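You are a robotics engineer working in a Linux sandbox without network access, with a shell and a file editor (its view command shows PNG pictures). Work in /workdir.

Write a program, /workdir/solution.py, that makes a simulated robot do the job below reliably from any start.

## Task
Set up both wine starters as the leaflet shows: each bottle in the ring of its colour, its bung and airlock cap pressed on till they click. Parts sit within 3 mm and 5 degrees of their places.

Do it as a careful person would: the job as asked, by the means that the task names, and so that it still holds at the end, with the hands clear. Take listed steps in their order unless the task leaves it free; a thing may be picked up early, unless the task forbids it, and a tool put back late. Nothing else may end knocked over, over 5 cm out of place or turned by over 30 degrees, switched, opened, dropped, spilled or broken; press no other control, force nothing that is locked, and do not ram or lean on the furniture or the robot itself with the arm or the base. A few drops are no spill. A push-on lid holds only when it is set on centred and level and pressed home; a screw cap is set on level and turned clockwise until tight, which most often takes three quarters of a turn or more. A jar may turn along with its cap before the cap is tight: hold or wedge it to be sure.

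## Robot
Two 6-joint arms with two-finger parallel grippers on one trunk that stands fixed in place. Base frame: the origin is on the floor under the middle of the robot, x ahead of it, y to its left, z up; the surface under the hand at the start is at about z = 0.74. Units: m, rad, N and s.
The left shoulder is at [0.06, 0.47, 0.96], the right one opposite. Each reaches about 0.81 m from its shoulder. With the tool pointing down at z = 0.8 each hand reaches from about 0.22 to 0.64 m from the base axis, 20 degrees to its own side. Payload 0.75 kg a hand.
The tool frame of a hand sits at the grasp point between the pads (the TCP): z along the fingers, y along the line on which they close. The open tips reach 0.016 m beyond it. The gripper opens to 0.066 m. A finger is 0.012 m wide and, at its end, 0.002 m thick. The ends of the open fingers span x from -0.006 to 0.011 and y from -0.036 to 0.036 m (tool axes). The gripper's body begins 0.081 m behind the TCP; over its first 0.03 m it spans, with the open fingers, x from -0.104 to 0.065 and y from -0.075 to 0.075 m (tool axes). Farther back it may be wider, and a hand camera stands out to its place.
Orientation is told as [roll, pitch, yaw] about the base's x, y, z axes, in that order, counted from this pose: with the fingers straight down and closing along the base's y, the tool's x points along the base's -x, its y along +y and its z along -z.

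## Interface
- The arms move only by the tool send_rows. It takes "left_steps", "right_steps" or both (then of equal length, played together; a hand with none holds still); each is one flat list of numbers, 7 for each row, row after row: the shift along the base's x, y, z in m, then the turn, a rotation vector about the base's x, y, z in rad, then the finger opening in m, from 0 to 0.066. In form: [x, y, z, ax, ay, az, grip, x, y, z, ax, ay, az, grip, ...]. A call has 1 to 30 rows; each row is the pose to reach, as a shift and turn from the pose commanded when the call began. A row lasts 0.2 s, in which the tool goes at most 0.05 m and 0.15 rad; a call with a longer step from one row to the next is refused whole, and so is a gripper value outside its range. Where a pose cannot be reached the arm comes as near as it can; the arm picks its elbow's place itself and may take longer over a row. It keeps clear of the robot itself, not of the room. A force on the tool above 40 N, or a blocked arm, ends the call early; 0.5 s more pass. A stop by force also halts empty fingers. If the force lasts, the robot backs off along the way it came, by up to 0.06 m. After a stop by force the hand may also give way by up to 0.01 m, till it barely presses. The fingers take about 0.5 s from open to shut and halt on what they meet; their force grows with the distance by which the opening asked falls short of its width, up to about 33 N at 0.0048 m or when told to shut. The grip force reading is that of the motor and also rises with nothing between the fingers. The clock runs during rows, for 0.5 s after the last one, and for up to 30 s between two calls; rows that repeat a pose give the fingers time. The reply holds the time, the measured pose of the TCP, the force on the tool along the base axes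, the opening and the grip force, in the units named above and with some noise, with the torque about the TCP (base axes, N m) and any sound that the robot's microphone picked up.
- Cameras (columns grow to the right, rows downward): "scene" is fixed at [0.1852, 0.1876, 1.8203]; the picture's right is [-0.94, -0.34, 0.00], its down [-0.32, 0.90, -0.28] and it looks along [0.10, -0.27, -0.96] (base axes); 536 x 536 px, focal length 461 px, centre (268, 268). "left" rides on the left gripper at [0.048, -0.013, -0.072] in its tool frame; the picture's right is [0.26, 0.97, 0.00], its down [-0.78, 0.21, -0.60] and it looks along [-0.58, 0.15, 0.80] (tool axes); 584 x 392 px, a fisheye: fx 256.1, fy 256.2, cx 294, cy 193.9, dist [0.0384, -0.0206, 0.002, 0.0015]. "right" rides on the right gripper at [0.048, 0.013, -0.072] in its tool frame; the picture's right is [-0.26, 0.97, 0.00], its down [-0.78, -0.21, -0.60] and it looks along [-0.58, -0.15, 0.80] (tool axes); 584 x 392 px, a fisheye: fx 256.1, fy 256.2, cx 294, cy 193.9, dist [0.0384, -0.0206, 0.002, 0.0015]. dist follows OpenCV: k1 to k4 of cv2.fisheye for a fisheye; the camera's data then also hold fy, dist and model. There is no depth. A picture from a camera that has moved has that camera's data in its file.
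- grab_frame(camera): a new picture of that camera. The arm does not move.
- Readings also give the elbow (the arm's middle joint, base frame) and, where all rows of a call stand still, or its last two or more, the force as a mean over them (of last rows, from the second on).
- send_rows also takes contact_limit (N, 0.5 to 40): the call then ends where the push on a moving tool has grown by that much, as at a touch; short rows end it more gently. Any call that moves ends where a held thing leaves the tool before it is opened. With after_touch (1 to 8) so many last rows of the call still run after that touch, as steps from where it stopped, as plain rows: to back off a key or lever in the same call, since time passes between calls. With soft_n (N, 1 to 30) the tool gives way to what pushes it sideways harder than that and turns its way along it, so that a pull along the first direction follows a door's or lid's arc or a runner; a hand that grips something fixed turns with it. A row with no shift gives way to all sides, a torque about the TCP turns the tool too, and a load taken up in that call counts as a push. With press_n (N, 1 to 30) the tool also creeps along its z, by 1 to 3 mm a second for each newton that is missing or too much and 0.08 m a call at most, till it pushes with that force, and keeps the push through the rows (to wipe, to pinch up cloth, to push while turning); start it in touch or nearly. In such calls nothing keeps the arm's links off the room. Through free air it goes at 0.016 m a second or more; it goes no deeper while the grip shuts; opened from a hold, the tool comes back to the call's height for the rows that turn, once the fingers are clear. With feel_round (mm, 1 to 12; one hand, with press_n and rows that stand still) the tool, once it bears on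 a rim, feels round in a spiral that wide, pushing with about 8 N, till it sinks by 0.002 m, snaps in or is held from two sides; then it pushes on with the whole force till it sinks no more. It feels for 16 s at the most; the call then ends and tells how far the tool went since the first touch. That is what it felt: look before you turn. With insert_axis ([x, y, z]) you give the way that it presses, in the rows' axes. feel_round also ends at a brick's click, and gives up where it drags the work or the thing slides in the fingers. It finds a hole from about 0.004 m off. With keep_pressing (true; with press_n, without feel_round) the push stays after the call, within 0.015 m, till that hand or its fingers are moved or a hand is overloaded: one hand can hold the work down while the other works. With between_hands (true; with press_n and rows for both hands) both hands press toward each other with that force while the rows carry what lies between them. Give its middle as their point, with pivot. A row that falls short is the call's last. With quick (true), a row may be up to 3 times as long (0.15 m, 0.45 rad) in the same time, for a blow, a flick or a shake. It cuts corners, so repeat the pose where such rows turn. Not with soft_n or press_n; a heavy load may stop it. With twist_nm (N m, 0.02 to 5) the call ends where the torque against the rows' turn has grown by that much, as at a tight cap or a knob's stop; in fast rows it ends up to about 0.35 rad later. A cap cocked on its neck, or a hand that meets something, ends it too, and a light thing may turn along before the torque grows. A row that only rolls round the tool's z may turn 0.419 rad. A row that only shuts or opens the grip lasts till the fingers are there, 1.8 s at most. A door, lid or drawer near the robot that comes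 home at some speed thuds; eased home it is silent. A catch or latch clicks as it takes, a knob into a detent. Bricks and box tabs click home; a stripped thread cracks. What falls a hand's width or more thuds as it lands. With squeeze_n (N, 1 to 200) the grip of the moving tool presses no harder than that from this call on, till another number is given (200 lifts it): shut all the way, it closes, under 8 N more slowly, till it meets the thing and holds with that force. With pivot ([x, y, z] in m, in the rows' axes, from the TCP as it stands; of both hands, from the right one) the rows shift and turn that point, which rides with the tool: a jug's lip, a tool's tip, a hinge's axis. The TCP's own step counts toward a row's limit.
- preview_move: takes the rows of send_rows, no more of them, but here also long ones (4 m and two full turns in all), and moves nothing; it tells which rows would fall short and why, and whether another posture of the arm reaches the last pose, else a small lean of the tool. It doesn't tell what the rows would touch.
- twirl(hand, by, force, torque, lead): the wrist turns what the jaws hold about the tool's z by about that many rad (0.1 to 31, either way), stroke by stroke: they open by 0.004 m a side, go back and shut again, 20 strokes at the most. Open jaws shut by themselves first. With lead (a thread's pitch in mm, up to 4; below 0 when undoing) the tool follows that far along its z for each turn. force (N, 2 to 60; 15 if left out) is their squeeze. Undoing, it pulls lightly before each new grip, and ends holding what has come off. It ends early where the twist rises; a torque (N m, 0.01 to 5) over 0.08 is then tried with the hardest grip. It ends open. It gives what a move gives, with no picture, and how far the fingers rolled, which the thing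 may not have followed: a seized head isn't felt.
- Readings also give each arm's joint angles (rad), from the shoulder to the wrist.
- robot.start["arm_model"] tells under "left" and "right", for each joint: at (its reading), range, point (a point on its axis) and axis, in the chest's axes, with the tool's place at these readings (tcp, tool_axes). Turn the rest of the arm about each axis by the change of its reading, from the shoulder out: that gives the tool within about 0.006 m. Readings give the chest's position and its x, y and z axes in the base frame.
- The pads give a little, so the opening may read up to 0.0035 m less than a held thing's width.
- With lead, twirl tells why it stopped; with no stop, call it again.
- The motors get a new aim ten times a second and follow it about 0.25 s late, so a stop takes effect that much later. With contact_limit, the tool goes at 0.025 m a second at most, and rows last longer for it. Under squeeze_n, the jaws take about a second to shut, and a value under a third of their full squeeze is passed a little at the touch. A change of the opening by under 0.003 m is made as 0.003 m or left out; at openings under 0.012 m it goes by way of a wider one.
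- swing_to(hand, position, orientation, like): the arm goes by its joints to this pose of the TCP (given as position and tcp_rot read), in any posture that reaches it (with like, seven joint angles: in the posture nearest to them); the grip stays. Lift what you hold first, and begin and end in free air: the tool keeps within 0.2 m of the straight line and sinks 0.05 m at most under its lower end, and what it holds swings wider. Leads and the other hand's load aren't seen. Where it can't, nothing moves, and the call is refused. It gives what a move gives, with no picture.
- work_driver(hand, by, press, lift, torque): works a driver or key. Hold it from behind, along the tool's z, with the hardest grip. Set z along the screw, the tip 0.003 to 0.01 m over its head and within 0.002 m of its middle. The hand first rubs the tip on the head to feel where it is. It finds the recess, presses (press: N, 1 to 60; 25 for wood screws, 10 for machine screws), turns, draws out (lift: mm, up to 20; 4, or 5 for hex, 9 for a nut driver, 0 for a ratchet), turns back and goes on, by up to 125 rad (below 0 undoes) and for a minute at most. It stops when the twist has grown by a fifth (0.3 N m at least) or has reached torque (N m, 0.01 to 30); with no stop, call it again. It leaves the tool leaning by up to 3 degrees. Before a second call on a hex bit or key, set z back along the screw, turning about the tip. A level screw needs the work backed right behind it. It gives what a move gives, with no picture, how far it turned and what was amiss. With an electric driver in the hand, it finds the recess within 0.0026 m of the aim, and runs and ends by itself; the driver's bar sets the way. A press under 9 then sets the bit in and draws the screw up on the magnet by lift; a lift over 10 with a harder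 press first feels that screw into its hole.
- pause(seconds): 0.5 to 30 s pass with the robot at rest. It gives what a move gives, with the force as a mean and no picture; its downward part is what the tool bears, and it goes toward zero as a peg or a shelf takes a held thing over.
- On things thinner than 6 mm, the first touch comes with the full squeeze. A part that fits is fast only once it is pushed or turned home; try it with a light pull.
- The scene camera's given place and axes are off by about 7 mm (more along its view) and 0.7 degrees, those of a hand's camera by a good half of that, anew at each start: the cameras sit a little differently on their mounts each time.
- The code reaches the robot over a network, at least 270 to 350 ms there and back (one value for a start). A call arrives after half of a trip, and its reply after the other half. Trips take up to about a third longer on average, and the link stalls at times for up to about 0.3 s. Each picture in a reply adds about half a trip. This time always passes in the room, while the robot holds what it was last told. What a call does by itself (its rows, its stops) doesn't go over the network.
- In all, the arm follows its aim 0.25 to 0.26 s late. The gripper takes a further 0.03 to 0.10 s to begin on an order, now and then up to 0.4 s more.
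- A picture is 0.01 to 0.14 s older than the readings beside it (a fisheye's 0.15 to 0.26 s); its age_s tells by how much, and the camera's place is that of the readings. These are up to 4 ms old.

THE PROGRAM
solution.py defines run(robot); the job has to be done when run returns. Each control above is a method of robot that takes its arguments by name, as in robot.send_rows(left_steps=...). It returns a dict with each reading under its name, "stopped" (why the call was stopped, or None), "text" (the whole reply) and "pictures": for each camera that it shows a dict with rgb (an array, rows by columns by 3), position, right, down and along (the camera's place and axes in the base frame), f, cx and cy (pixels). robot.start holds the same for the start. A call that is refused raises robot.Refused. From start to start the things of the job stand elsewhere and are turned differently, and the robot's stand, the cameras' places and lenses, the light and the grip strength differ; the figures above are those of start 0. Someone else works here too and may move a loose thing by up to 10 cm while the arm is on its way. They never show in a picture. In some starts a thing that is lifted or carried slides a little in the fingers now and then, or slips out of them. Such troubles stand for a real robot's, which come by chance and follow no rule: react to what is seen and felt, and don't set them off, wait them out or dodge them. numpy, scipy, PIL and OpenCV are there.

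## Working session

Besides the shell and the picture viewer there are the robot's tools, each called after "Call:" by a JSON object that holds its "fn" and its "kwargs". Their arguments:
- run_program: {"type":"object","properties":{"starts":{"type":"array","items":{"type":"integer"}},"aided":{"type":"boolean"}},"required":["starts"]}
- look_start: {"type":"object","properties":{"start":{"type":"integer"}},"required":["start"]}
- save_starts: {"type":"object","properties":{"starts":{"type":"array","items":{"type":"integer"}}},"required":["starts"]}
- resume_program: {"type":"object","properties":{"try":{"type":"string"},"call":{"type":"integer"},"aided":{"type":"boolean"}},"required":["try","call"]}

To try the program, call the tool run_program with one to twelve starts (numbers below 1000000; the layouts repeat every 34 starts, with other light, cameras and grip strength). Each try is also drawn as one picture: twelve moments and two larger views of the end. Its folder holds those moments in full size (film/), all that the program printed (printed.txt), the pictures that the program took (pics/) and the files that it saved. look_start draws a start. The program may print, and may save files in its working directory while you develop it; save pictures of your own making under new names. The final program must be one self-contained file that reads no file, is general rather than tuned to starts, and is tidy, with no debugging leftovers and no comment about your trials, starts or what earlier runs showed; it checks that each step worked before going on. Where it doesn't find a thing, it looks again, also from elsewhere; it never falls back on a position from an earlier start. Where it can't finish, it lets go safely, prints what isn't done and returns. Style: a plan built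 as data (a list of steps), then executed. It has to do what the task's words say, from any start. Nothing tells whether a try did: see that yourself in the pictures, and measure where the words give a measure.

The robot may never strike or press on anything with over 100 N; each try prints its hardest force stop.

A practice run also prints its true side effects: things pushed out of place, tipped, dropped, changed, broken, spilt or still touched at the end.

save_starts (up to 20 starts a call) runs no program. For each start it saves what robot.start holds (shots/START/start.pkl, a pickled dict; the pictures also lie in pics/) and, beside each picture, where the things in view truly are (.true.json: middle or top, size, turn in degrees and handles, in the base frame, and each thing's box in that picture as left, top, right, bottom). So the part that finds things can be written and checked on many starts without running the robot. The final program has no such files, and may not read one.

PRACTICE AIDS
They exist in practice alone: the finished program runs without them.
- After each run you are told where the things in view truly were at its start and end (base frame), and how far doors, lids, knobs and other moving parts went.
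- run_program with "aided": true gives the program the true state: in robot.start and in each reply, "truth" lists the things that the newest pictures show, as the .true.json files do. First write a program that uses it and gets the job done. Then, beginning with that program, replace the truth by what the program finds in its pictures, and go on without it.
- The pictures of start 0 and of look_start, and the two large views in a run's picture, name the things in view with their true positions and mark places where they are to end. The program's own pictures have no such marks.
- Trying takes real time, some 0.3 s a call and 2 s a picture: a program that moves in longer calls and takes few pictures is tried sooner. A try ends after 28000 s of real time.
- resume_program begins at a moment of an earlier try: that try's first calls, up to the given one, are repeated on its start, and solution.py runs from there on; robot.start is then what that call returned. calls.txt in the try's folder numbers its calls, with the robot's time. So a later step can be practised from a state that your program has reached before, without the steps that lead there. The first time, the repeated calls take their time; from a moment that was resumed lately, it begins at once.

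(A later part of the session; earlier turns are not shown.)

View /workdir/runs/049_start136/film.png

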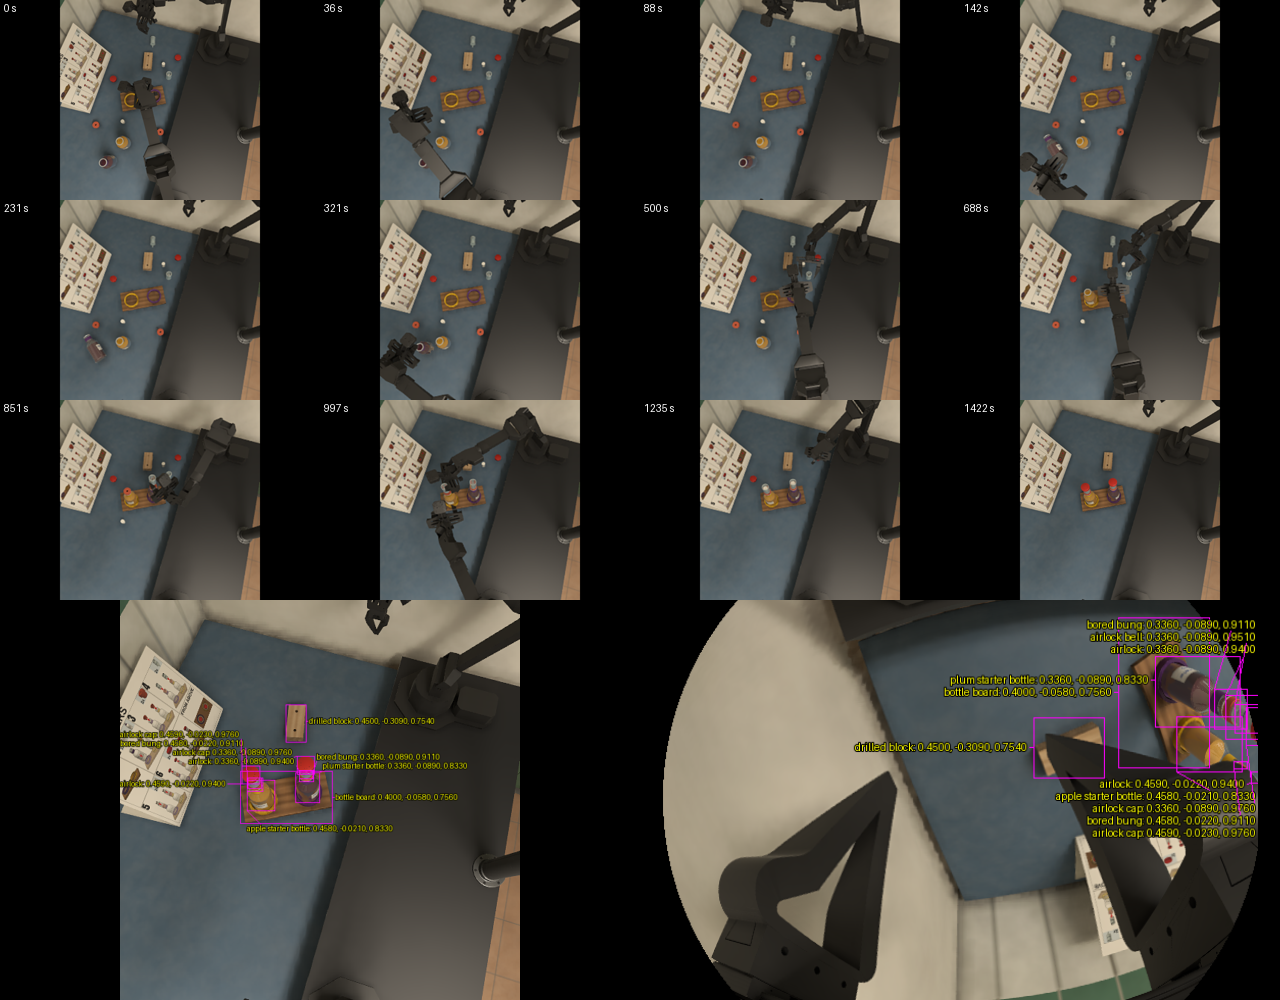

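View /workdir/runs/049_start145/film.png

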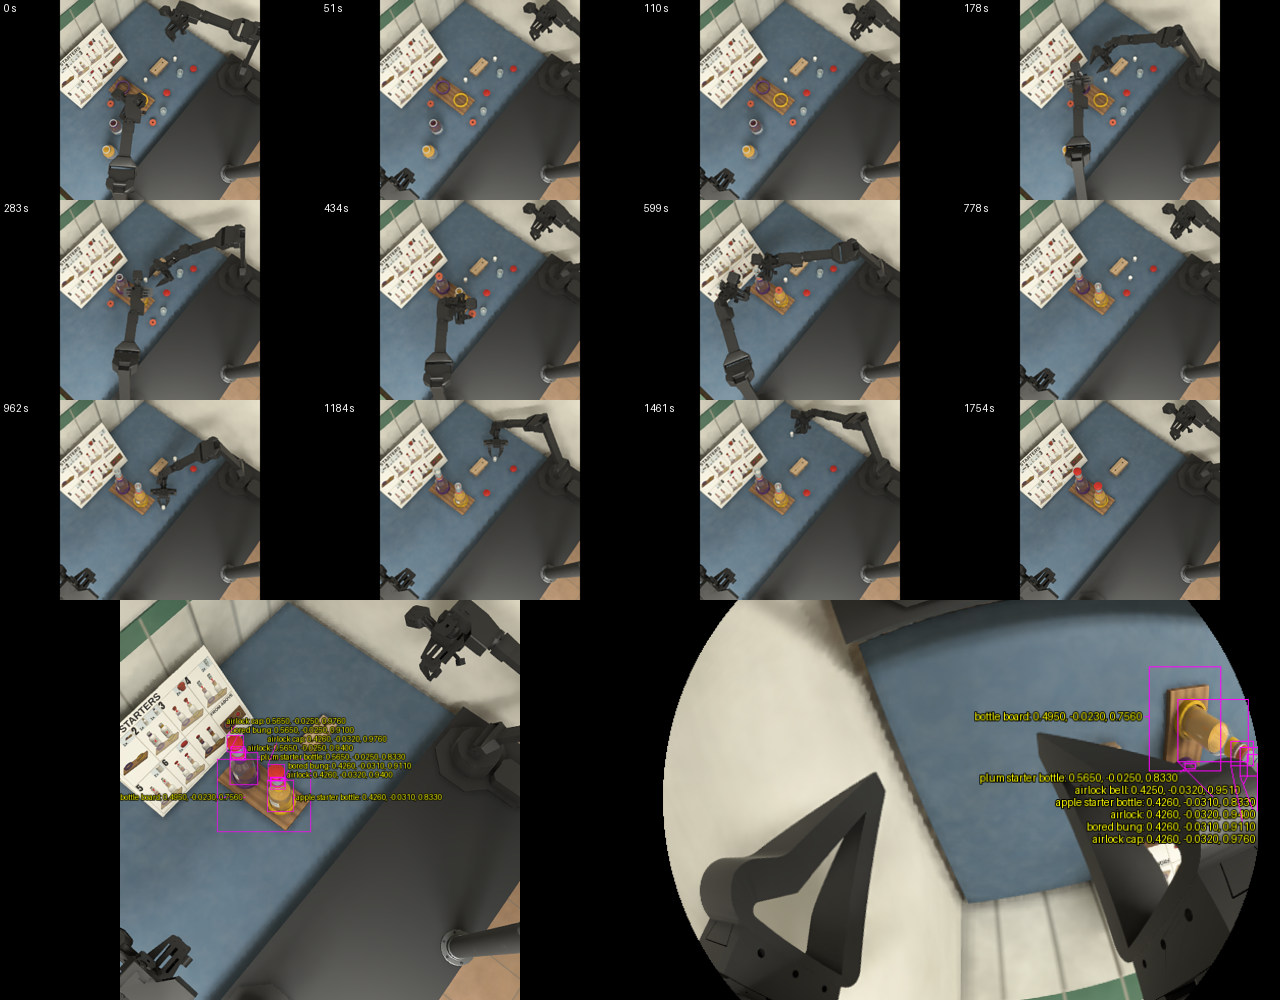

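Call:
{"fn": "run_program", "kwargs": {"starts": [148,149,150,151,152,153,154,155,156,157,158,159]}}

```text
start 148: the program ran to its end; ended at 1343 s after 683 calls; force stops 0; side effects: none; picture: runs/050_start148/film.png
truly, at the start (base frame, m): bottle board middle [0.536, 0.022, 0.756], turned 12.0 degrees; plum starter bottle middle [0.604, 0.387, 0.819], turned 145.0 degrees; airlock middle [0.733, -0.32, 0.779], turned 3.0 degrees; airlock bell middle [0.455, -0.102, 0.755], turned -23.0 degrees; apple starter bottle middle [0.603, 0.226, 0.819], turned -144.0 degrees; airlock middle [0.477, -0.239, 0.779], turned -111.0 degrees; airlock bell middle [0.323, 0.039, 0.755], turned 95.0 degrees; bored bung middle [0.349, 0.223, 0.754], turned -21.0 degrees; airlock cap middle [0.525, -0.14, 0.746], turned 47.0 degrees; bored bung middle [0.43, 0.228, 0.754], turned -19.0 degrees; airlock cap middle [0.402, -0.311, 0.746], turned -143.0 degrees; drilled block middle [0.585, -0.275, 0.754], turned -90.0 degrees
truly, at the end (base frame, m): bottle board middle [0.537, 0.021, 0.756], turned 12.0 degrees; plum starter bottle middle [0.467, 0.01, 0.833], turned 105.0 degrees; airlock middle [0.468, 0.009, 0.94], turned 41.0 degrees; airlock bell middle [0.467, 0.01, 0.951], turned -94.0 degrees; apple starter bottle middle [0.604, 0.039, 0.833], turned -134.0 degrees; airlock middle [0.604, 0.038, 0.94], turned 18.0 degrees; airlock bell middle [0.605, 0.038, 0.951], turned 146.0 degrees; bored bung middle [0.468, 0.009, 0.911], turned 91.0 degrees; airlock cap middle [0.605, 0.038, 0.976], turned -171.0 degrees; bored bung middle [0.604, 0.038, 0.911], turned -137.0 degrees; airlock cap middle [0.469, 0.009, 0.977], turned 6.0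 degrees
Both wine starters are set up.

start 149: the program ran to its end; ended at 1226 s after 686 calls; force stops 0; side effects: none; picture: runs/050_start149/film.png
truly, at the start (base frame, m): bottle board middle [0.436, -0.045, 0.756], turned -84.0 degrees; plum starter bottle middle [0.586, 0.143, 0.819], turned -51.0 degrees; airlock middle [0.561, 0.003, 0.779], turned -80.0 degrees; airlock bell middle [0.576, -0.203, 0.755], turned -55.0 degrees; apple starter bottle middle [0.525, 0.29, 0.819], turned 96.0 degrees; airlock middle [0.46, -0.428, 0.779], turned -5.0 degrees; airlock bell middle [0.262, -0.158, 0.755], turned 158.0 degrees; bored bung middle [0.317, -0.051, 0.754], turned 113.0 degrees; airlock cap middle [0.606, -0.108, 0.746], turned 149.0 degrees; bored bung middle [0.412, 0.209, 0.754], turned 81.0 degrees; airlock cap middle [0.304, -0.276, 0.746], turned -98.0 degrees; drilled block middle [0.535, -0.325, 0.754], turned -90.0 degrees
truly, at the end (base frame, m): bottle board middle [0.436, -0.045, 0.756], turned -84.0 degrees; plum starter bottle middle [0.432, 0.024, 0.833], turned -71.0 degrees; airlock middle [0.432, 0.024, 0.94], turned -69.0 degrees; airlock bell middle [0.449, -0.114, 0.951], turned -99.0 degrees; apple starter bottle middle [0.449, -0.115, 0.833], turned 152.0 degrees; airlock middle [0.449, -0.114, 0.94], turned -100.0 degrees; airlock bell middle [0.433, 0.023, 0.951], turned 58.0 degrees; bored bung middle [0.449, -0.115, 0.911], turned -157.0 degrees; airlock cap middle [0.432, 0.023, 0.976], turned 127.0 degrees; bored bung middle [0.432, 0.024, 0.911], turned -169.0 degrees; airlock cap middle [0.45, -0.114, 0.976], turned -138.0 degrees
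Trouble with the cap at the yellow ring: the cap is not where it was
Both wine starters are set up.

start 150: the program ran to its end; ended at 1368 s after 762 calls; force stops 0; side effects: none; picture: runs/050_start150/film.png
truly, at the start (base frame, m): bottle board middle [0.392, 0.055, 0.756], turned 103.0 degrees; plum starter bottle middle [0.615, 0.08, 0.819], turned 142.0 degrees; airlock middle [0.517, -0.14, 0.779], turned 125.0 degrees; airlock bell middle [0.287, -0.187, 0.755], turned -2.0 degrees; apple starter bottle middle [0.587, 0.197, 0.819], turned 170.0 degrees; airlock middle [0.65, -0.245, 0.779], turned 8.0 degrees; airlock bell middle [0.54, -0.069, 0.755], turned 173.0 degrees; bored bung middle [0.566, 0.282, 0.754], turned 134.0 degrees; airlock cap middle [0.365, -0.269, 0.746], turned 133.0 degrees; bored bung middle [0.443, 0.266, 0.754], turned -9.0 degrees; airlock cap middle [0.437, -0.416, 0.746], turned -97.0 degrees; drilled block middle [0.535, -0.275, 0.754], turned -90.0 degrees
truly, at the end (base frame, m): bottle board middle [0.392, 0.055, 0.756], turned 103.0 degrees; plum starter bottle middle [0.403, -0.014, 0.833], turned 142.0 degrees; airlock middle [0.374, 0.122, 0.94], turned 84.0 degrees; airlock bell middle [0.402, -0.014, 0.951], turned -111.0 degrees; apple starter bottle middle [0.374, 0.122, 0.833], turned 149.0 degrees; airlock middle [0.403, -0.014, 0.94], turned 36.0 degrees; airlock bell middle [0.373, 0.122, 0.951], turned 151.0 degrees; bored bung middle [0.374, 0.122, 0.911], turned 41.0 degrees; airlock cap middle [0.374, 0.122, 0.976], turned -87.0 degrees; bored bung middle [0.403, -0.014, 0.911], turned 88.0 degrees; airlock cap middle [0.403, -0.014, 0.976], turned 45.0 degrees
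Trouble with the airlock at the purple ring: the right arm was stopped in row 10 (right hand): the held thing left the tool; the commanded pose is now the measured one
Trouble with the cap at the purple ring: the cap is not where it was
Both wine starters are set up.

start 151: the program ran to its end; ended at 1307 s after 668 calls; force stops 0; side effects: none; picture: runs/050_start151/film.png
truly, at the start (base frame, m): bottle board middle [0.541, -0.031, 0.756], turned 133.0 degrees; plum starter bottle middle [0.489, 0.373, 0.819], turned -167.0 degrees; airlock middle [0.297, -0.48, 0.779], turned -164.0 degrees; airlock bell middle [0.421, -0.438, 0.755], turned -170.0 degrees; apple starter bottle middle [0.437, 0.26, 0.819], turned -111.0 degrees; airlock middle [0.675, -0.273, 0.779], turned -179.0 degrees; airlock bell middle [0.397, -0.377, 0.755], turned 71.0 degrees; bored bung middle [0.354, 0.017, 0.754], turned 164.0 degrees; airlock cap middle [0.285, -0.408, 0.746], turned -140.0 degrees; bored bung middle [0.354, 0.167, 0.754], turned 31.0 degrees; airlock cap middle [0.369, -0.23, 0.746], turned -139.0 degrees; drilled block middle [0.535, -0.325, 0.754], turned -90.0 degrees
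truly, at the end (base frame, m): bottle board middle [0.542, -0.031, 0.756], turned 133.0 degrees; plum starter bottle middle [0.587, -0.084, 0.833], turned 111.0 degrees; airlock middle [0.587, -0.085, 0.94], turned -25.0 degrees; airlock bell middle [0.587, -0.085, 0.951], turned 102.0 degrees; apple starter bottle middle [0.492, 0.017, 0.833], turned -130.0 degrees; airlock middle [0.492, 0.017, 0.94], turned -115.0 degrees; airlock bell middle [0.492, 0.018, 0.951], turned -149.0 degrees; bored bung middle [0.587, -0.084, 0.91], turned -175.0 degrees; airlock cap middle [0.492, 0.017, 0.976], turned 151.0 degrees; bored bung middle [0.492, 0.017, 0.911], turned -99.0 degrees; airlock cap middle [0.587, -0.085, 0.976], turned -29.0 degrees
Both wine starters are set up.

start 152: the program ran to its end; ended at 1174 s after 619 calls; force stops 0; side effects: none; picture: runs/050_start152/film.png
truly, at the start (base frame, m): bottle board middle [0.487, -0.082, 0.756], turned 3.0 degrees; plum starter bottle middle [0.296, 0.155, 0.819], turned 104.0 degrees; airlock middle [0.514, -0.377, 0.779], turned -170.0 degrees; airlock bell middle [0.29, -0.137, 0.755], turned -78.0 degrees; apple starter bottle middle [0.44, 0.268, 0.819], turned -139.0 degrees; airlock middle [0.369, -0.339, 0.779], turned 47.0 degrees; airlock bell middle [0.399, 0.032, 0.755], turned -29.0 degrees; bored bung middle [0.428, 0.094, 0.754], turned -92.0 degrees; airlock cap middle [0.241, -0.059, 0.746], turned 92.0 degrees; bored bung middle [0.495, 0.039, 0.754], turned -143.0 degrees; airlock cap middle [0.236, -0.198, 0.746], turned 121.0 degrees; drilled block middle [0.485, -0.275, 0.754], turned -90.0 degrees
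truly, at the end (base frame, m): bottle board middle [0.487, -0.083, 0.756], turned 3.0 degrees; plum starter bottle middle [0.418, -0.083, 0.833], turned 64.0 degrees; airlock middle [0.418, -0.083, 0.94], turned -56.0 degrees; airlock bell middle [0.418, -0.083, 0.951], turned 52.0 degrees; apple starter bottle middle [0.557, -0.076, 0.833], turned 84.0 degrees; airlock middle [0.558, -0.075, 0.94], turned 167.0 degrees; airlock bell middle [0.557, -0.074, 0.951], turned 6.0 degrees; bored bung middle [0.557, -0.076, 0.911], turned -92.0 degrees; airlock cap middle [0.558, -0.074, 0.977], turned 12.0 degrees; bored bung middle [0.418, -0.083, 0.91], turned -132.0 degrees; airlock cap middle [0.418, -0.083, 0.976], turned 11.0 degrees
Both wine starters are set up.

start 153: the program ran to its end; ended at 2566 s after 1367 calls; force stops 0; side effects: starter bell0 is still touched; picture: runs/050_start153/film.png
truly, at the start (base frame, m): bottle board middle [0.486, -0.063, 0.756], turned 1.0 degrees; plum starter bottle middle [0.269, 0.218, 0.819], turned 150.0 degrees; airlock middle [0.627, -0.198, 0.779], turned -81.0 degrees; airlock bell middle [0.444, 0.047, 0.755], turned -168.0 degrees; apple starter bottle middle [0.508, 0.129, 0.819], turned -20.0 degrees; airlock middle [0.565, -0.351, 0.779], turned -66.0 degrees; airlock bell middle [0.245, -0.279, 0.755], turned 104.0 degrees; bored bung middle [0.396, 0.419, 0.754], turned 121.0 degrees; airlock cap middle [0.277, -0.097, 0.746], turned 153.0 degrees; bored bung middle [0.557, 0.249, 0.754], turned 127.0 degrees; airlock cap middle [0.343, -0.307, 0.746], turned 167.0 degrees; drilled block middle [0.485, -0.275, 0.754], turned -90.0 degrees
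truly, at the end (base frame, m): bottle board middle [0.486, -0.063, 0.756], turned 2.0 degrees; plum starter bottle middle [0.417, -0.062, 0.833], turned 101.0 degrees; airlock middle [0.558, -0.059, 0.941], turned -37.0 degrees; apple starter bottle middle [0.557, -0.058, 0.833], turned 31.0 degrees; airlock middle [0.417, -0.062, 0.94], turned 3.0 degrees; airlock bell middle [0.417, -0.062, 0.951], turned 10.0 degrees; bored bung middle [0.557, -0.058, 0.911], turned -178.0 degrees; airlock cap middle [0.277, -0.097, 0.746], turned 153.0 degrees; bored bung middle [0.417, -0.062, 0.911], turned 15.0 degrees; airlock cap middle [0.343, -0.307, 0.746], turned 167.0 degrees
Trouble with the bell at the yellow ring: the bell is not where it was
Trouble with the bell at the yellow ring: the right arm was stopped in row 7 (right hand): the held thing left the tool; the commanded pose is now the measured one
Trouble with the bell at the yellow ring: the bell is not in the hand as it should be
Trouble with the bell at the yellow ring: the bell is not in the hand as it should be
Trouble with the bell at the yellow ring: no bell is in sight and in reach
Trouble with the bell at the yellow ring: the bell is not where it was
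Trouble with the bell at the yellow ring: the bell is not in the hand as it should be
Trouble with the bell at the yellow ring: no bell is in sight and in reach
Trouble with the bell at the yellow ring: the bell is not where it was
Trouble with the bell at the yellow ring: no bell is in sight and in reach
Trouble with the bell at the yellow ring: the bell is not where it was
Not done: bell at the yellow ring; cap at the purple ring; cap at the yellow ring

start 154: the program ran to its end; ended at 1194 s after 627 calls; force stops 0; side effects: none; picture: runs/050_start154/film.png
truly, at the start (base frame, m): bottle board middle [0.425, 0.027, 0.756], turned -102.0 degrees; plum starter bottle middle [0.527, 0.444, 0.819], turned 75.0 degrees; airlock middle [0.407, -0.363, 0.779], turned -51.0 degrees; airlock bell middle [0.548, -0.146, 0.755], turned 40.0 degrees; apple starter bottle middle [0.482, 0.244, 0.819], turned 130.0 degrees; airlock middle [0.251, -0.414, 0.779], turned -83.0 degrees; airlock bell middle [0.262, -0.127, 0.755], turned -141.0 degrees; bored bung middle [0.32, 0.258, 0.754], turned 72.0 degrees; airlock cap middle [0.56, -0.212, 0.746], turned -119.0 degrees; bored bung middle [0.248, -0.018, 0.754], turned 74.0 degrees; airlock cap middle [0.337, -0.178, 0.746], turned 68.0 degrees; drilled block middle [0.485, -0.275, 0.754], turned -90.0 degrees
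truly, at the end (base frame, m): bottle board middle [0.425, 0.027, 0.756], turned -102.0 degrees; plum starter bottle middle [0.444, 0.094, 0.833], turned 35.0 degrees; airlock middle [0.444, 0.094, 0.94], turned 108.0 degrees; airlock bell middle [0.413, -0.041, 0.951], turned 28.0 degrees; apple starter bottle middle [0.413, -0.042, 0.833], turned 100.0 degrees; airlock middle [0.414, -0.042, 0.94], turned -165.0 degrees; airlock bell middle [0.443, 0.095, 0.951], turned -81.0 degrees; bored bung middle [0.444, 0.094, 0.911], turned -169.0 degrees; airlock cap middle [0.414, -0.042, 0.976], turned -79.0 degrees; bored bung middle [0.414, -0.042, 0.911], turned 146.0 degrees; airlock cap middle [0.444, 0.094, 0.976], turned -173.0 degrees
Both wine starters are set up.

start 155: the program ran to its end; ended at 1120 s after 622 calls; force stops 0; side effects: none; picture: runs/050_start155/film.png
truly, at the start (base frame, m): bottle board middle [0.429, -0.007, 0.756], turned -91.0 degrees; plum starter bottle middle [0.386, 0.285, 0.819], turned -116.0 degrees; airlock middle [0.236, -0.244, 0.779], turned -47.0 degrees; airlock bell middle [0.558, -0.192, 0.755], turned -140.0 degrees; apple starter bottle middle [0.546, 0.18, 0.819], turned -92.0 degrees; airlock middle [0.458, -0.377, 0.779], turned 176.0 degrees; airlock bell middle [0.298, -0.059, 0.755], turned 79.0 degrees; bored bung middle [0.275, 0.16, 0.754], turned -79.0 degrees; airlock cap middle [0.54, -0.12, 0.746], turned 88.0 degrees; bored bung middle [0.53, 0.269, 0.754], turned -64.0 degrees; airlock cap middle [0.393, -0.334, 0.746], turned 104.0 degrees; drilled block middle [0.485, -0.275, 0.754], turned -90.0 degrees
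truly, at the end (base frame, m): bottle board middle [0.43, -0.007, 0.756], turned -91.0 degrees; plum starter bottle middle [0.436, 0.061, 0.833], turned -126.0 degrees; airlock middle [0.436, 0.062, 0.94], turned -142.0 degrees; airlock bell middle [0.433, -0.078, 0.951], turned -109.0 degrees; apple starter bottle middle [0.433, -0.078, 0.833], turned -124.0 degrees; airlock middle [0.433, -0.078, 0.94], turned -74.0 degrees; airlock bell middle [0.435, 0.061, 0.951], turned 120.0 degrees; bored bung middle [0.433, -0.078, 0.911], turned -129.0 degrees; airlock cap middle [0.436, 0.062, 0.976], turned 37.0 degrees; bored bung middle [0.436, 0.061, 0.91], turned -171.0 degrees; airlock cap middle [0.434, -0.077, 0.977], turned -136.0 degrees
Both wine starters are set up.

start 156: the program ran to its end; ended at 1283 s after 712 calls; force stops 0; side effects: none; picture: runs/050_start156/film.png
truly, at the start (base frame, m): bottle board middle [0.409, 0.056, 0.756], turned -78.0 degrees; plum starter bottle middle [0.244, 0.093, 0.819], turned -96.0 degrees; airlock middle [0.595, -0.308, 0.779], turned 101.0 degrees; airlock bell middle [0.319, -0.168, 0.755], turned -48.0 degrees; apple starter bottle middle [0.341, 0.291, 0.819], turned 147.0 degrees; airlock middle [0.265, -0.19, 0.779], turned 104.0 degrees; airlock bell middle [0.689, -0.168, 0.755], turned 177.0 degrees; bored bung middle [0.563, 0.242, 0.754], turned -16.0 degrees; airlock cap middle [0.428, -0.391, 0.746], turned -141.0 degrees; bored bung middle [0.254, -0.07, 0.754], turned 78.0 degrees; airlock cap middle [0.246, -0.385, 0.746], turned 175.0 degrees; drilled block middle [0.485, -0.275, 0.754], turned -90.0 degrees; starters leaflet middle [0.725, 0.089, 0.873],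 turned -90.0 degrees
truly, at the end (base frame, m): bottle board middle [0.409, 0.056, 0.756], turned -78.0 degrees; plum starter bottle middle [0.399, 0.124, 0.833], turned -78.0 degrees; airlock middle [0.427, -0.013, 0.94], turned 159.0 degrees; airlock bell middle [0.399, 0.124, 0.951], turned -28.0 degrees; apple starter bottle middle [0.427, -0.012, 0.833], turned 152.0 degrees; airlock middle [0.399, 0.124, 0.94], turned 18.0 degrees; airlock bell middle [0.426, -0.014, 0.951], turned 127.0 degrees; bored bung middle [0.399, 0.124, 0.911], turned -10.0 degrees; airlock cap middle [0.399, 0.123, 0.976], turned 150.0 degrees; bored bung middle [0.427, -0.012, 0.911], turned 123.0 degrees; airlock cap middle [0.426, -0.014, 0.977], turned 86.0 degrees
Trouble with the apple bottle at the yellow ring: the left arm was stopped in row 8 (left hand): the held thing left the tool; the commanded pose is now the measured one
Both wine starters are set up.

start 157: the program ran to its end; ended at 1368 s after 721 calls; force stops 0; side effects: none; picture: runs/050_start157/film.png
truly, at the start (base frame, m): bottle board middle [0.544, -0.062, 0.756], turned -13.0 degrees; plum starter bottle middle [0.312, 0.236, 0.819], turned 29.0 degrees; airlock middle [0.303, -0.438, 0.779], turned -150.0 degrees; airlock bell middle [0.289, -0.022, 0.755], turned 52.0 degrees; apple starter bottle middle [0.579, 0.12, 0.819], turned 37.0 degrees; airlock middle [0.625, -0.217, 0.779], turned -102.0 degrees; airlock bell middle [0.392, -0.203, 0.755], turned -22.0 degrees; bored bung middle [0.35, -0.037, 0.754], turned -144.0 degrees; airlock cap middle [0.297, -0.342, 0.746], turned -50.0 degrees; bored bung middle [0.489, 0.292, 0.754], turned 114.0 degrees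; airlock cap middle [0.415, -0.433, 0.746], turned 151.0 degrees; drilled block middle [0.535, -0.325, 0.754], turned -90.0 degrees
truly, at the end (base frame, m): bottle board middle [0.544, -0.062, 0.756], turned -13.0 degrees; plum starter bottle middle [0.478, -0.043, 0.833], turned 70.0 degrees; airlock middle [0.615, -0.073, 0.941], turned -20.0 degrees; airlock bell middle [0.478, -0.043, 0.951], turned -38.0 degrees; apple starter bottle middle [0.614, -0.073, 0.833], turned 18.0 degrees; airlock middle [0.478, -0.043, 0.94], turned -82.0 degrees; airlock bell middle [0.615, -0.073, 0.952], turned 88.0 degrees; bored bung middle [0.614, -0.073, 0.911], turned -72.0 degrees; airlock cap middle [0.478, -0.043, 0.976], turned 98.0 degrees; bored bung middle [0.478, -0.043, 0.911], turned -174.0 degrees; airlock cap middle [0.616, -0.072, 0.977], turned -68.0 degrees
Trouble with the cap at the purple ring: the cap is not where it was
Both wine starters are set up.

start 158: the program ran to its end; ended at 1146 s after 633 calls; force stops 0; side effects: none; picture: runs/050_start158/film.png
truly, at the start (base frame, m): bottle board middle [0.386, -0.017, 0.756], turned 143.0 degrees; plum starter bottle middle [0.454, 0.431, 0.819], turned 74.0 degrees; airlock middle [0.251, -0.197, 0.779], turned 67.0 degrees; airlock bell middle [0.403, -0.319, 0.755], turned 89.0 degrees; apple starter bottle middle [0.5, 0.176, 0.819], turned 18.0 degrees; airlock middle [0.387, -0.268, 0.779], turned 170.0 degrees; airlock bell middle [0.571, -0.188, 0.755], turned 8.0 degrees; bored bung middle [0.253, 0.326, 0.754], turned 161.0 degrees; airlock cap middle [0.63, -0.214, 0.746], turned 39.0 degrees; bored bung middle [0.276, 0.199, 0.754], turned -128.0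 degrees; airlock cap middle [0.389, -0.196, 0.746], turned -146.0 degrees; drilled block middle [0.485, -0.275, 0.754], turned -90.0 degrees; starters leaflet middle [0.699, 0.105, 0.873], turned -83.0 degrees
truly, at the end (base frame, m): bottle board middle [0.387, -0.018, 0.756], turned 142.0 degrees; plum starter bottle middle [0.44, -0.065, 0.833], turned -5.0 degrees; airlock middle [0.33, 0.02, 0.94], turned 17.0 degrees; airlock bell middle [0.44, -0.064, 0.951], turned -165.0 degrees; apple starter bottle middle [0.329, 0.021, 0.833], turned -14.0 degrees; airlock middle [0.44, -0.064, 0.94], turned 81.0 degrees; airlock bell middle [0.329, 0.02, 0.951], turned 69.0 degrees; bored bung middle [0.329, 0.021, 0.911], turned -130.0 degrees; airlock cap middle [0.44, -0.064, 0.976], turned 89.0 degrees; bored bung middle [0.44, -0.065, 0.91], turned -16.0 degrees; airlock cap middle [0.33, 0.02, 0.976], turned 104.0 degrees
Both wine starters are set up.

start 159: the program ran to its end; ended at 1398 s after 727 calls; force stops 0; side effects: none; picture: runs/050_start159/film.png
truly, at the start (base frame, m): bottle board middle [0.552, 0.095, 0.756], turned 5.0 degrees; plum starter bottle middle [0.522, 0.252, 0.819], turned -19.0 degrees; airlock middle [0.474, -0.173, 0.779], turned -86.0 degrees; airlock bell middle [0.484, -0.388, 0.755], turned -20.0 degrees; apple starter bottle middle [0.34, 0.042, 0.819], turned 127.0 degrees; airlock middle [0.591, -0.143, 0.779], turned -41.0 degrees; airlock bell middle [0.71, -0.333, 0.755], turned 127.0 degrees; bored bung middle [0.429, 0.289, 0.754], turned 103.0 degrees; airlock cap middle [0.37, -0.232, 0.746], turned 93.0 degrees; bored bung middle [0.463, -0.019, 0.754], turned 7.0 degrees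; airlock cap middle [0.42, -0.307, 0.746], turned 179.0 degrees; drilled block middle [0.535, -0.275, 0.754], turned -90.0 degrees
truly, at the end (base frame, m): bottle board middle [0.553, 0.095, 0.756], turned 5.0 degrees; plum starter bottle middle [0.482, 0.092, 0.833], turned -39.0 degrees; airlock middle [0.482, 0.091, 0.94], turned -6.0 degrees; airlock bell middle [0.482, 0.092, 0.951], turned -30.0 degrees; apple starter bottle middle [0.622, 0.103, 0.833], turned -171.0 degrees; airlock middle [0.623, 0.103, 0.94], turned 133.0 degrees; airlock bell middle [0.624, 0.103, 0.951], turned -34.0 degrees; bored bung middle [0.622, 0.103, 0.911], turned -135.0 degrees; airlock cap middle [0.624, 0.102, 0.977], turned 112.0 degrees; bored bung middle [0.482, 0.092, 0.911], turned -24.0 degrees; airlock cap middle [0.483, 0.091, 0.977], turned -31.0 degrees
Both wine starters are set up.
```

View /workdir/runs/050_start153/film.png

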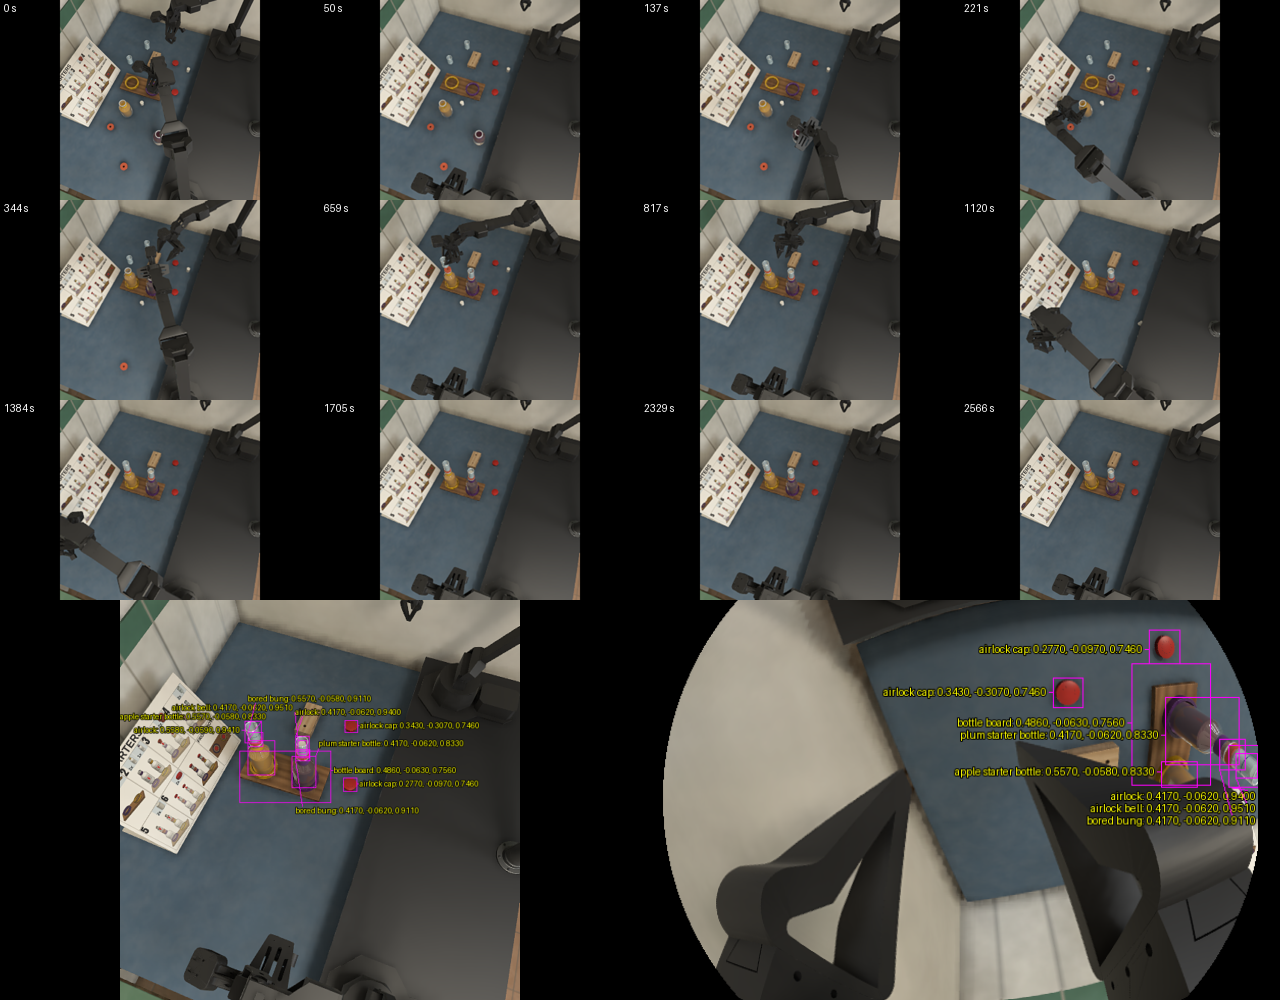

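```bash
cd /workdir/runs/050_start153 && ls pics | wc -l; ls pics | tail -5; ls film; head -5 calls.txt | cut -c1-200; grep -n "left the tool" calls.txt | cut -c1-200
```

```text
772
988_right.png
994_left.json
994_left.png
997_left.json
997_left.png
00_0s.png
01_50s.png
02_137s.png
03_221s.png
04_344s.png
05_659s.png
06_817s.png
07_1120s.png
08_1384s.png
09_1705s.png
10_2329s.png
11_2566s.png
1 1.9 s send_rows
2 3.7 s send_rows
3 5.3 s swing_to
4 7.7 s swing_to
5 9.1 s send_rows
```

```bash
cd /workdir/runs/050_start153 && awk '$2>900 && $2<1620' calls.txt | awk '{printf "%s:%s:%s ", $1,int($2),substr($4,1,2)} END{print ""}' | fold -w 220; ls pics/*.png | sed 's/pics\///; s/.png//' | sort -n | tr '\n' ' ' | cut -c1100-3300 | fold -w 220
```

```text
498:902:se 499:905:se 500:908:se 501:909:se 502:911:pa 503:911:gr 504:914:se 505:915:pa 506:915:gr 507:918:se 508:924:se 509:925:se 510:928:se 511:930:pa 512:930:gr 513:934:se 514:935:pa 515:935:gr 516:939:se 517:941:pa 
518:941:gr 519:944:se 520:946:pa 521:946:gr 522:950:se 523:952:pa 524:952:gr 525:955:se 526:957:pa 527:957:gr 528:960:se 529:961:pa 530:961:gr 531:966:se 532:967:pa 533:968:gr 534:969:se 535:972:se 536:973:pa 537:974:gr 
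538:978:se 539:979:pa 540:980:gr 541:983:se 542:985:pa 543:985:gr 544:988:se 545:990:pa 546:990:gr 547:994:se 548:996:pa 549:996:gr 550:999:se 551:1001:pa 552:1001:gr 553:1004:se 554:1005:pa 555:1005:gr 556:1010:se 557:1
011:pa 558:1011:gr 559:1023:se 560:1024:se 561:1025:pa 562:1026:gr 563:1033:se 564:1037:se 565:1039:se 566:1041:se 567:1042:pa 568:1042:gr 569:1045:se 570:1046:pa 571:1046:gr 572:1049:se 573:1050:pa 574:1050:gr 575:1052:
se 576:1053:se 577:1054:se 578:1055:se 579:1057:se 580:1058:se 581:1059:se 582:1060:se 583:1063:se 584:1065:pa 585:1065:gr 586:1068:se 587:1069:pa 588:1070:gr 589:1073:se 590:1074:sw 591:1075:pa 592:1076:gr 593:1078:se 5
94:1081:se 595:1087:se 596:1089:se 597:1092:se 598:1093:pa 599:1094:gr 600:1097:se 601:1098:pa 602:1099:gr 603:1103:se 604:1104:pa 605:1104:gr 606:1109:se 607:1110:pa 608:1110:gr 609:1114:se 610:1115:pa 611:1115:gr 612:1
118:se 613:1119:pa 614:1120:gr 615:1124:se 616:1125:pa 617:1126:gr 618:1127:se 619:1130:se 620:1131:pa 621:1132:gr 622:1136:se 623:1137:pa 624:1138:gr 625:1141:se 626:1143:pa 627:1143:gr 628:1147:se 629:1148:pa 630:1148:
gr 631:1154:se 632:1155:pa 633:1156:gr 634:1158:se 635:1159:pa 636:1160:gr 637:1164:se 638:1166:pa 639:1166:gr 640:1177:se 641:1179:se 642:1181:se 643:1182:pa 644:1182:gr 645:1189:se 646:1191:se 647:1192:pa 648:1192:gr 6
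49:1195:se 650:1196:pa 651:1196:gr 652:1199:se 653:1200:pa 654:1200:gr 655:1202:se 656:1203:se 657:1204:se 658:1205:se 659:1208:se 660:1209:pa 661:1209:gr 662:1211:pa 663:1211:gr 664:1213:se 665:1216:se 666:1220:se 667:1
222:se 668:1225:se 669:1227:pa 670:1227:gr 671:1231:se 672:1232:pa 673:1232:gr 674:1237:se 675:1238:pa 676:1238:gr 677:1241:se 678:1242:pa 679:1243:gr 680:1248:se 681:1249:pa 682:1249:gr 683:1252:se 684:1253:pa 685:1253:
gr 686:1256:se 687:1258:pa 688:1258:gr 689:1263:se 690:1264:pa 691:1265:gr 692:1266:se 693:1269:se 694:1271:pa 695:1271:gr 696:1274:se 697:1275:pa 698:1276:gr 699:1279:se 700:1280:pa 701:1281:gr 702:1285:se 703:1287:pa 7
04:1287:gr 705:1291:se 706:1292:pa 707:1293:gr 708:1296:se 709:1297:pa 710:1297:gr 711:1302:se 712:1303:pa 713:1303:gr 714:1314:se 715:1315:se 716:1317:pa 717:1317:gr 718:1324:se 719:1326:se 720:1327:se 721:1329:pa 722:1
329:gr 723:1332:se 724:1333:pa 725:1333:gr 726:1336:se 727:1337:pa 728:1337:gr 729:1339:se 730:1340:se 731:1341:se 732:1342:se 733:1344:se 734:1345:pa 735:1346:gr 736:1347:pa 737:1348:gr 738:1349:se 739:1353:se 740:1357:
se 741:1359:se 742:1362:se 743:1363:pa 744:1364:gr 745:1366:se 746:1368:pa 747:1368:gr 748:1371:se 749:1373:pa 750:1373:gr 751:1379:se 752:1381:pa 753:1381:gr 754:1384:se 755:1385:pa 756:1386:gr 757:1390:se 758:1391:pa 7
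59:1392:gr 760:1393:se 761:1396:se 762:1398:pa 763:1398:gr 764:1402:se 765:1404:pa 766:1404:gr 767:1408:se 768:1409:pa 769:1410:gr 770:1414:se 771:1415:pa 772:1415:gr 773:1418:se 774:1420:pa 775:1420:gr 776:1425:se 777:1
427:pa 778:1427:gr 779:1432:se 780:1434:se 781:1436:pa 782:1436:gr 783:1438:se 784:1440:pa 785:1440:gr 786:1443:se 787:1445:pa 788:1445:gr 789:1448:se 790:1450:pa 791:1450:gr 792:1453:se 793:1454:pa 794:1455:gr 795:1457:
se 796:1459:pa 797:1459:gr 798:1464:se 799:1466:pa 800:1466:gr 801:1467:se 802:1470:se 803:1471:pa 804:1472:gr 805:1476:se 806:1477:pa 807:1477:gr 808:1481:se 809:1483:pa 810:1483:gr 811:1487:se 812:1489:pa 813:1489:gr 8
14:1492:se 815:1493:pa 816:1493:gr 817:1498:se 818:1499:pa 819:1500:gr 820:1510:se 821:1511:se 822:1513:pa 823:1513:gr 824:1518:se 825:1519:se 826:1522:se 827:1523:pa 828:1524:gr 829:1528:se 830:1529:pa 831:1530:gr 832:1
533:se 833:1535:pa 834:1535:gr 835:1538:se 836:1539:pa 837:1540:gr 838:1543:se 839:1545:pa 840:1545:gr 841:1548:se 842:1549:pa 843:1550:gr 844:1552:se 845:1554:pa 846:1554:gr 847:1559:se 848:1560:pa 849:1560:gr 850:1562:
se 851:1565:se 852:1567:pa 853:1567:gr 854:1570:se 855:1571:pa 856:1571:gr 857:1574:se 858:1576:pa 859:1576:gr 860:1580:se 861:1581:pa 862:1582:gr 863:1585:se 864:1586:pa 865:1586:gr 866:1589:se 867:1590:pa 868:1591:gr 8
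69:1595:se 870:1597:pa 871:1597:gr 872:1603:se 873:1606:se 874:1607:pa 875:1608:gr 876:1611:se 877:1613:pa 878:1613:gr 879:1616:se 880:1618:pa 881:1618:gr 
 489_left 497_right 498_left 506_right 507_left 517_right 522_left 525_left 528_left 533_left 536_left 550_right 557_right 560_right 566_left 569_left 572_left 575_left 578_left 582_left 585_left 588_left 592_right 595_r
ight 598_right 601_right 604_right 607_right 610_right 614_right 618_right 624_right 627_right 630_right 642_right 645_right 649_right 656_left 659_left 662_left 665_left 668_left 671_left 675_left 679_right 682_right 68
5_right 688_right 691_right 694_right 697_right 703_right 707_right 710_right 713_right 720_right 722_right 729_left 732_left 735_left 739_left 742_left 745_left 748_left 751_left 755_right 758_right 761_right 764_right 
767_right 770_right 773_right 778_right 783_right 786_right 789_right 796_right 798_right 805_left 808_left 811_left 814_left 818_left 821_left 825_right 828_right 831_right 834_right 837_right 840_right 844_left 847_lef
t 850_left 853_left 856_left 860_left 863_left 867_right 870_right 873_right 876_right 879_right 882_right 886_right 891_left 894_left 898_left 901_left 904_left 907_left 910_left 913_left 917_right 920_right 923_right 9
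26_right 929_right 932_right 935_right 939_left 942_left 946_left 949_left 952_left 955_left 958_left 962_right 965_right 968_right 971_right 974_right 977_right 980_right 984_right 988_right 994_left 997_left 1000_left 
1003_left 1006_left 1009_left 1013_right 1016_right 1019_right 1022_right 1025_right 1028_right 1031_right 1035_left 1038_left 1042_left 1045_left 1048_left 1051_left 1054_left 1058_right 1061_right 1064_right 1067_right
 1070_right 1073_right 1076_right 1080_right 1085_right 1089_right 1092_right 1098_right 1100_right 1107_left 1110_left 1113_left 1116_left 1119_left 1122_left 1125_left 1129_right 1132_right 1135_right 1138_right 1141_r
ight 1144_right 1147_right 1151_right 1155_left 1158_left 1161_left 1164_left 1167_left 1170_left 1173_left 1177_right 1180_right 1183_right 1186_right 1189_right 1192_right 1196_right 1202_left 1205_left 1208_left 1211_
left 1214_left 1217_left 1220_left 1223_left 1227_right 1230_right 1233_right 1236_right 1239_right 1242_right 1246_right 1251_right 1257_left 1260_left 1263_left 1266_left 1269_left 1272_left 1276_right 1279_right 1282_
r
```

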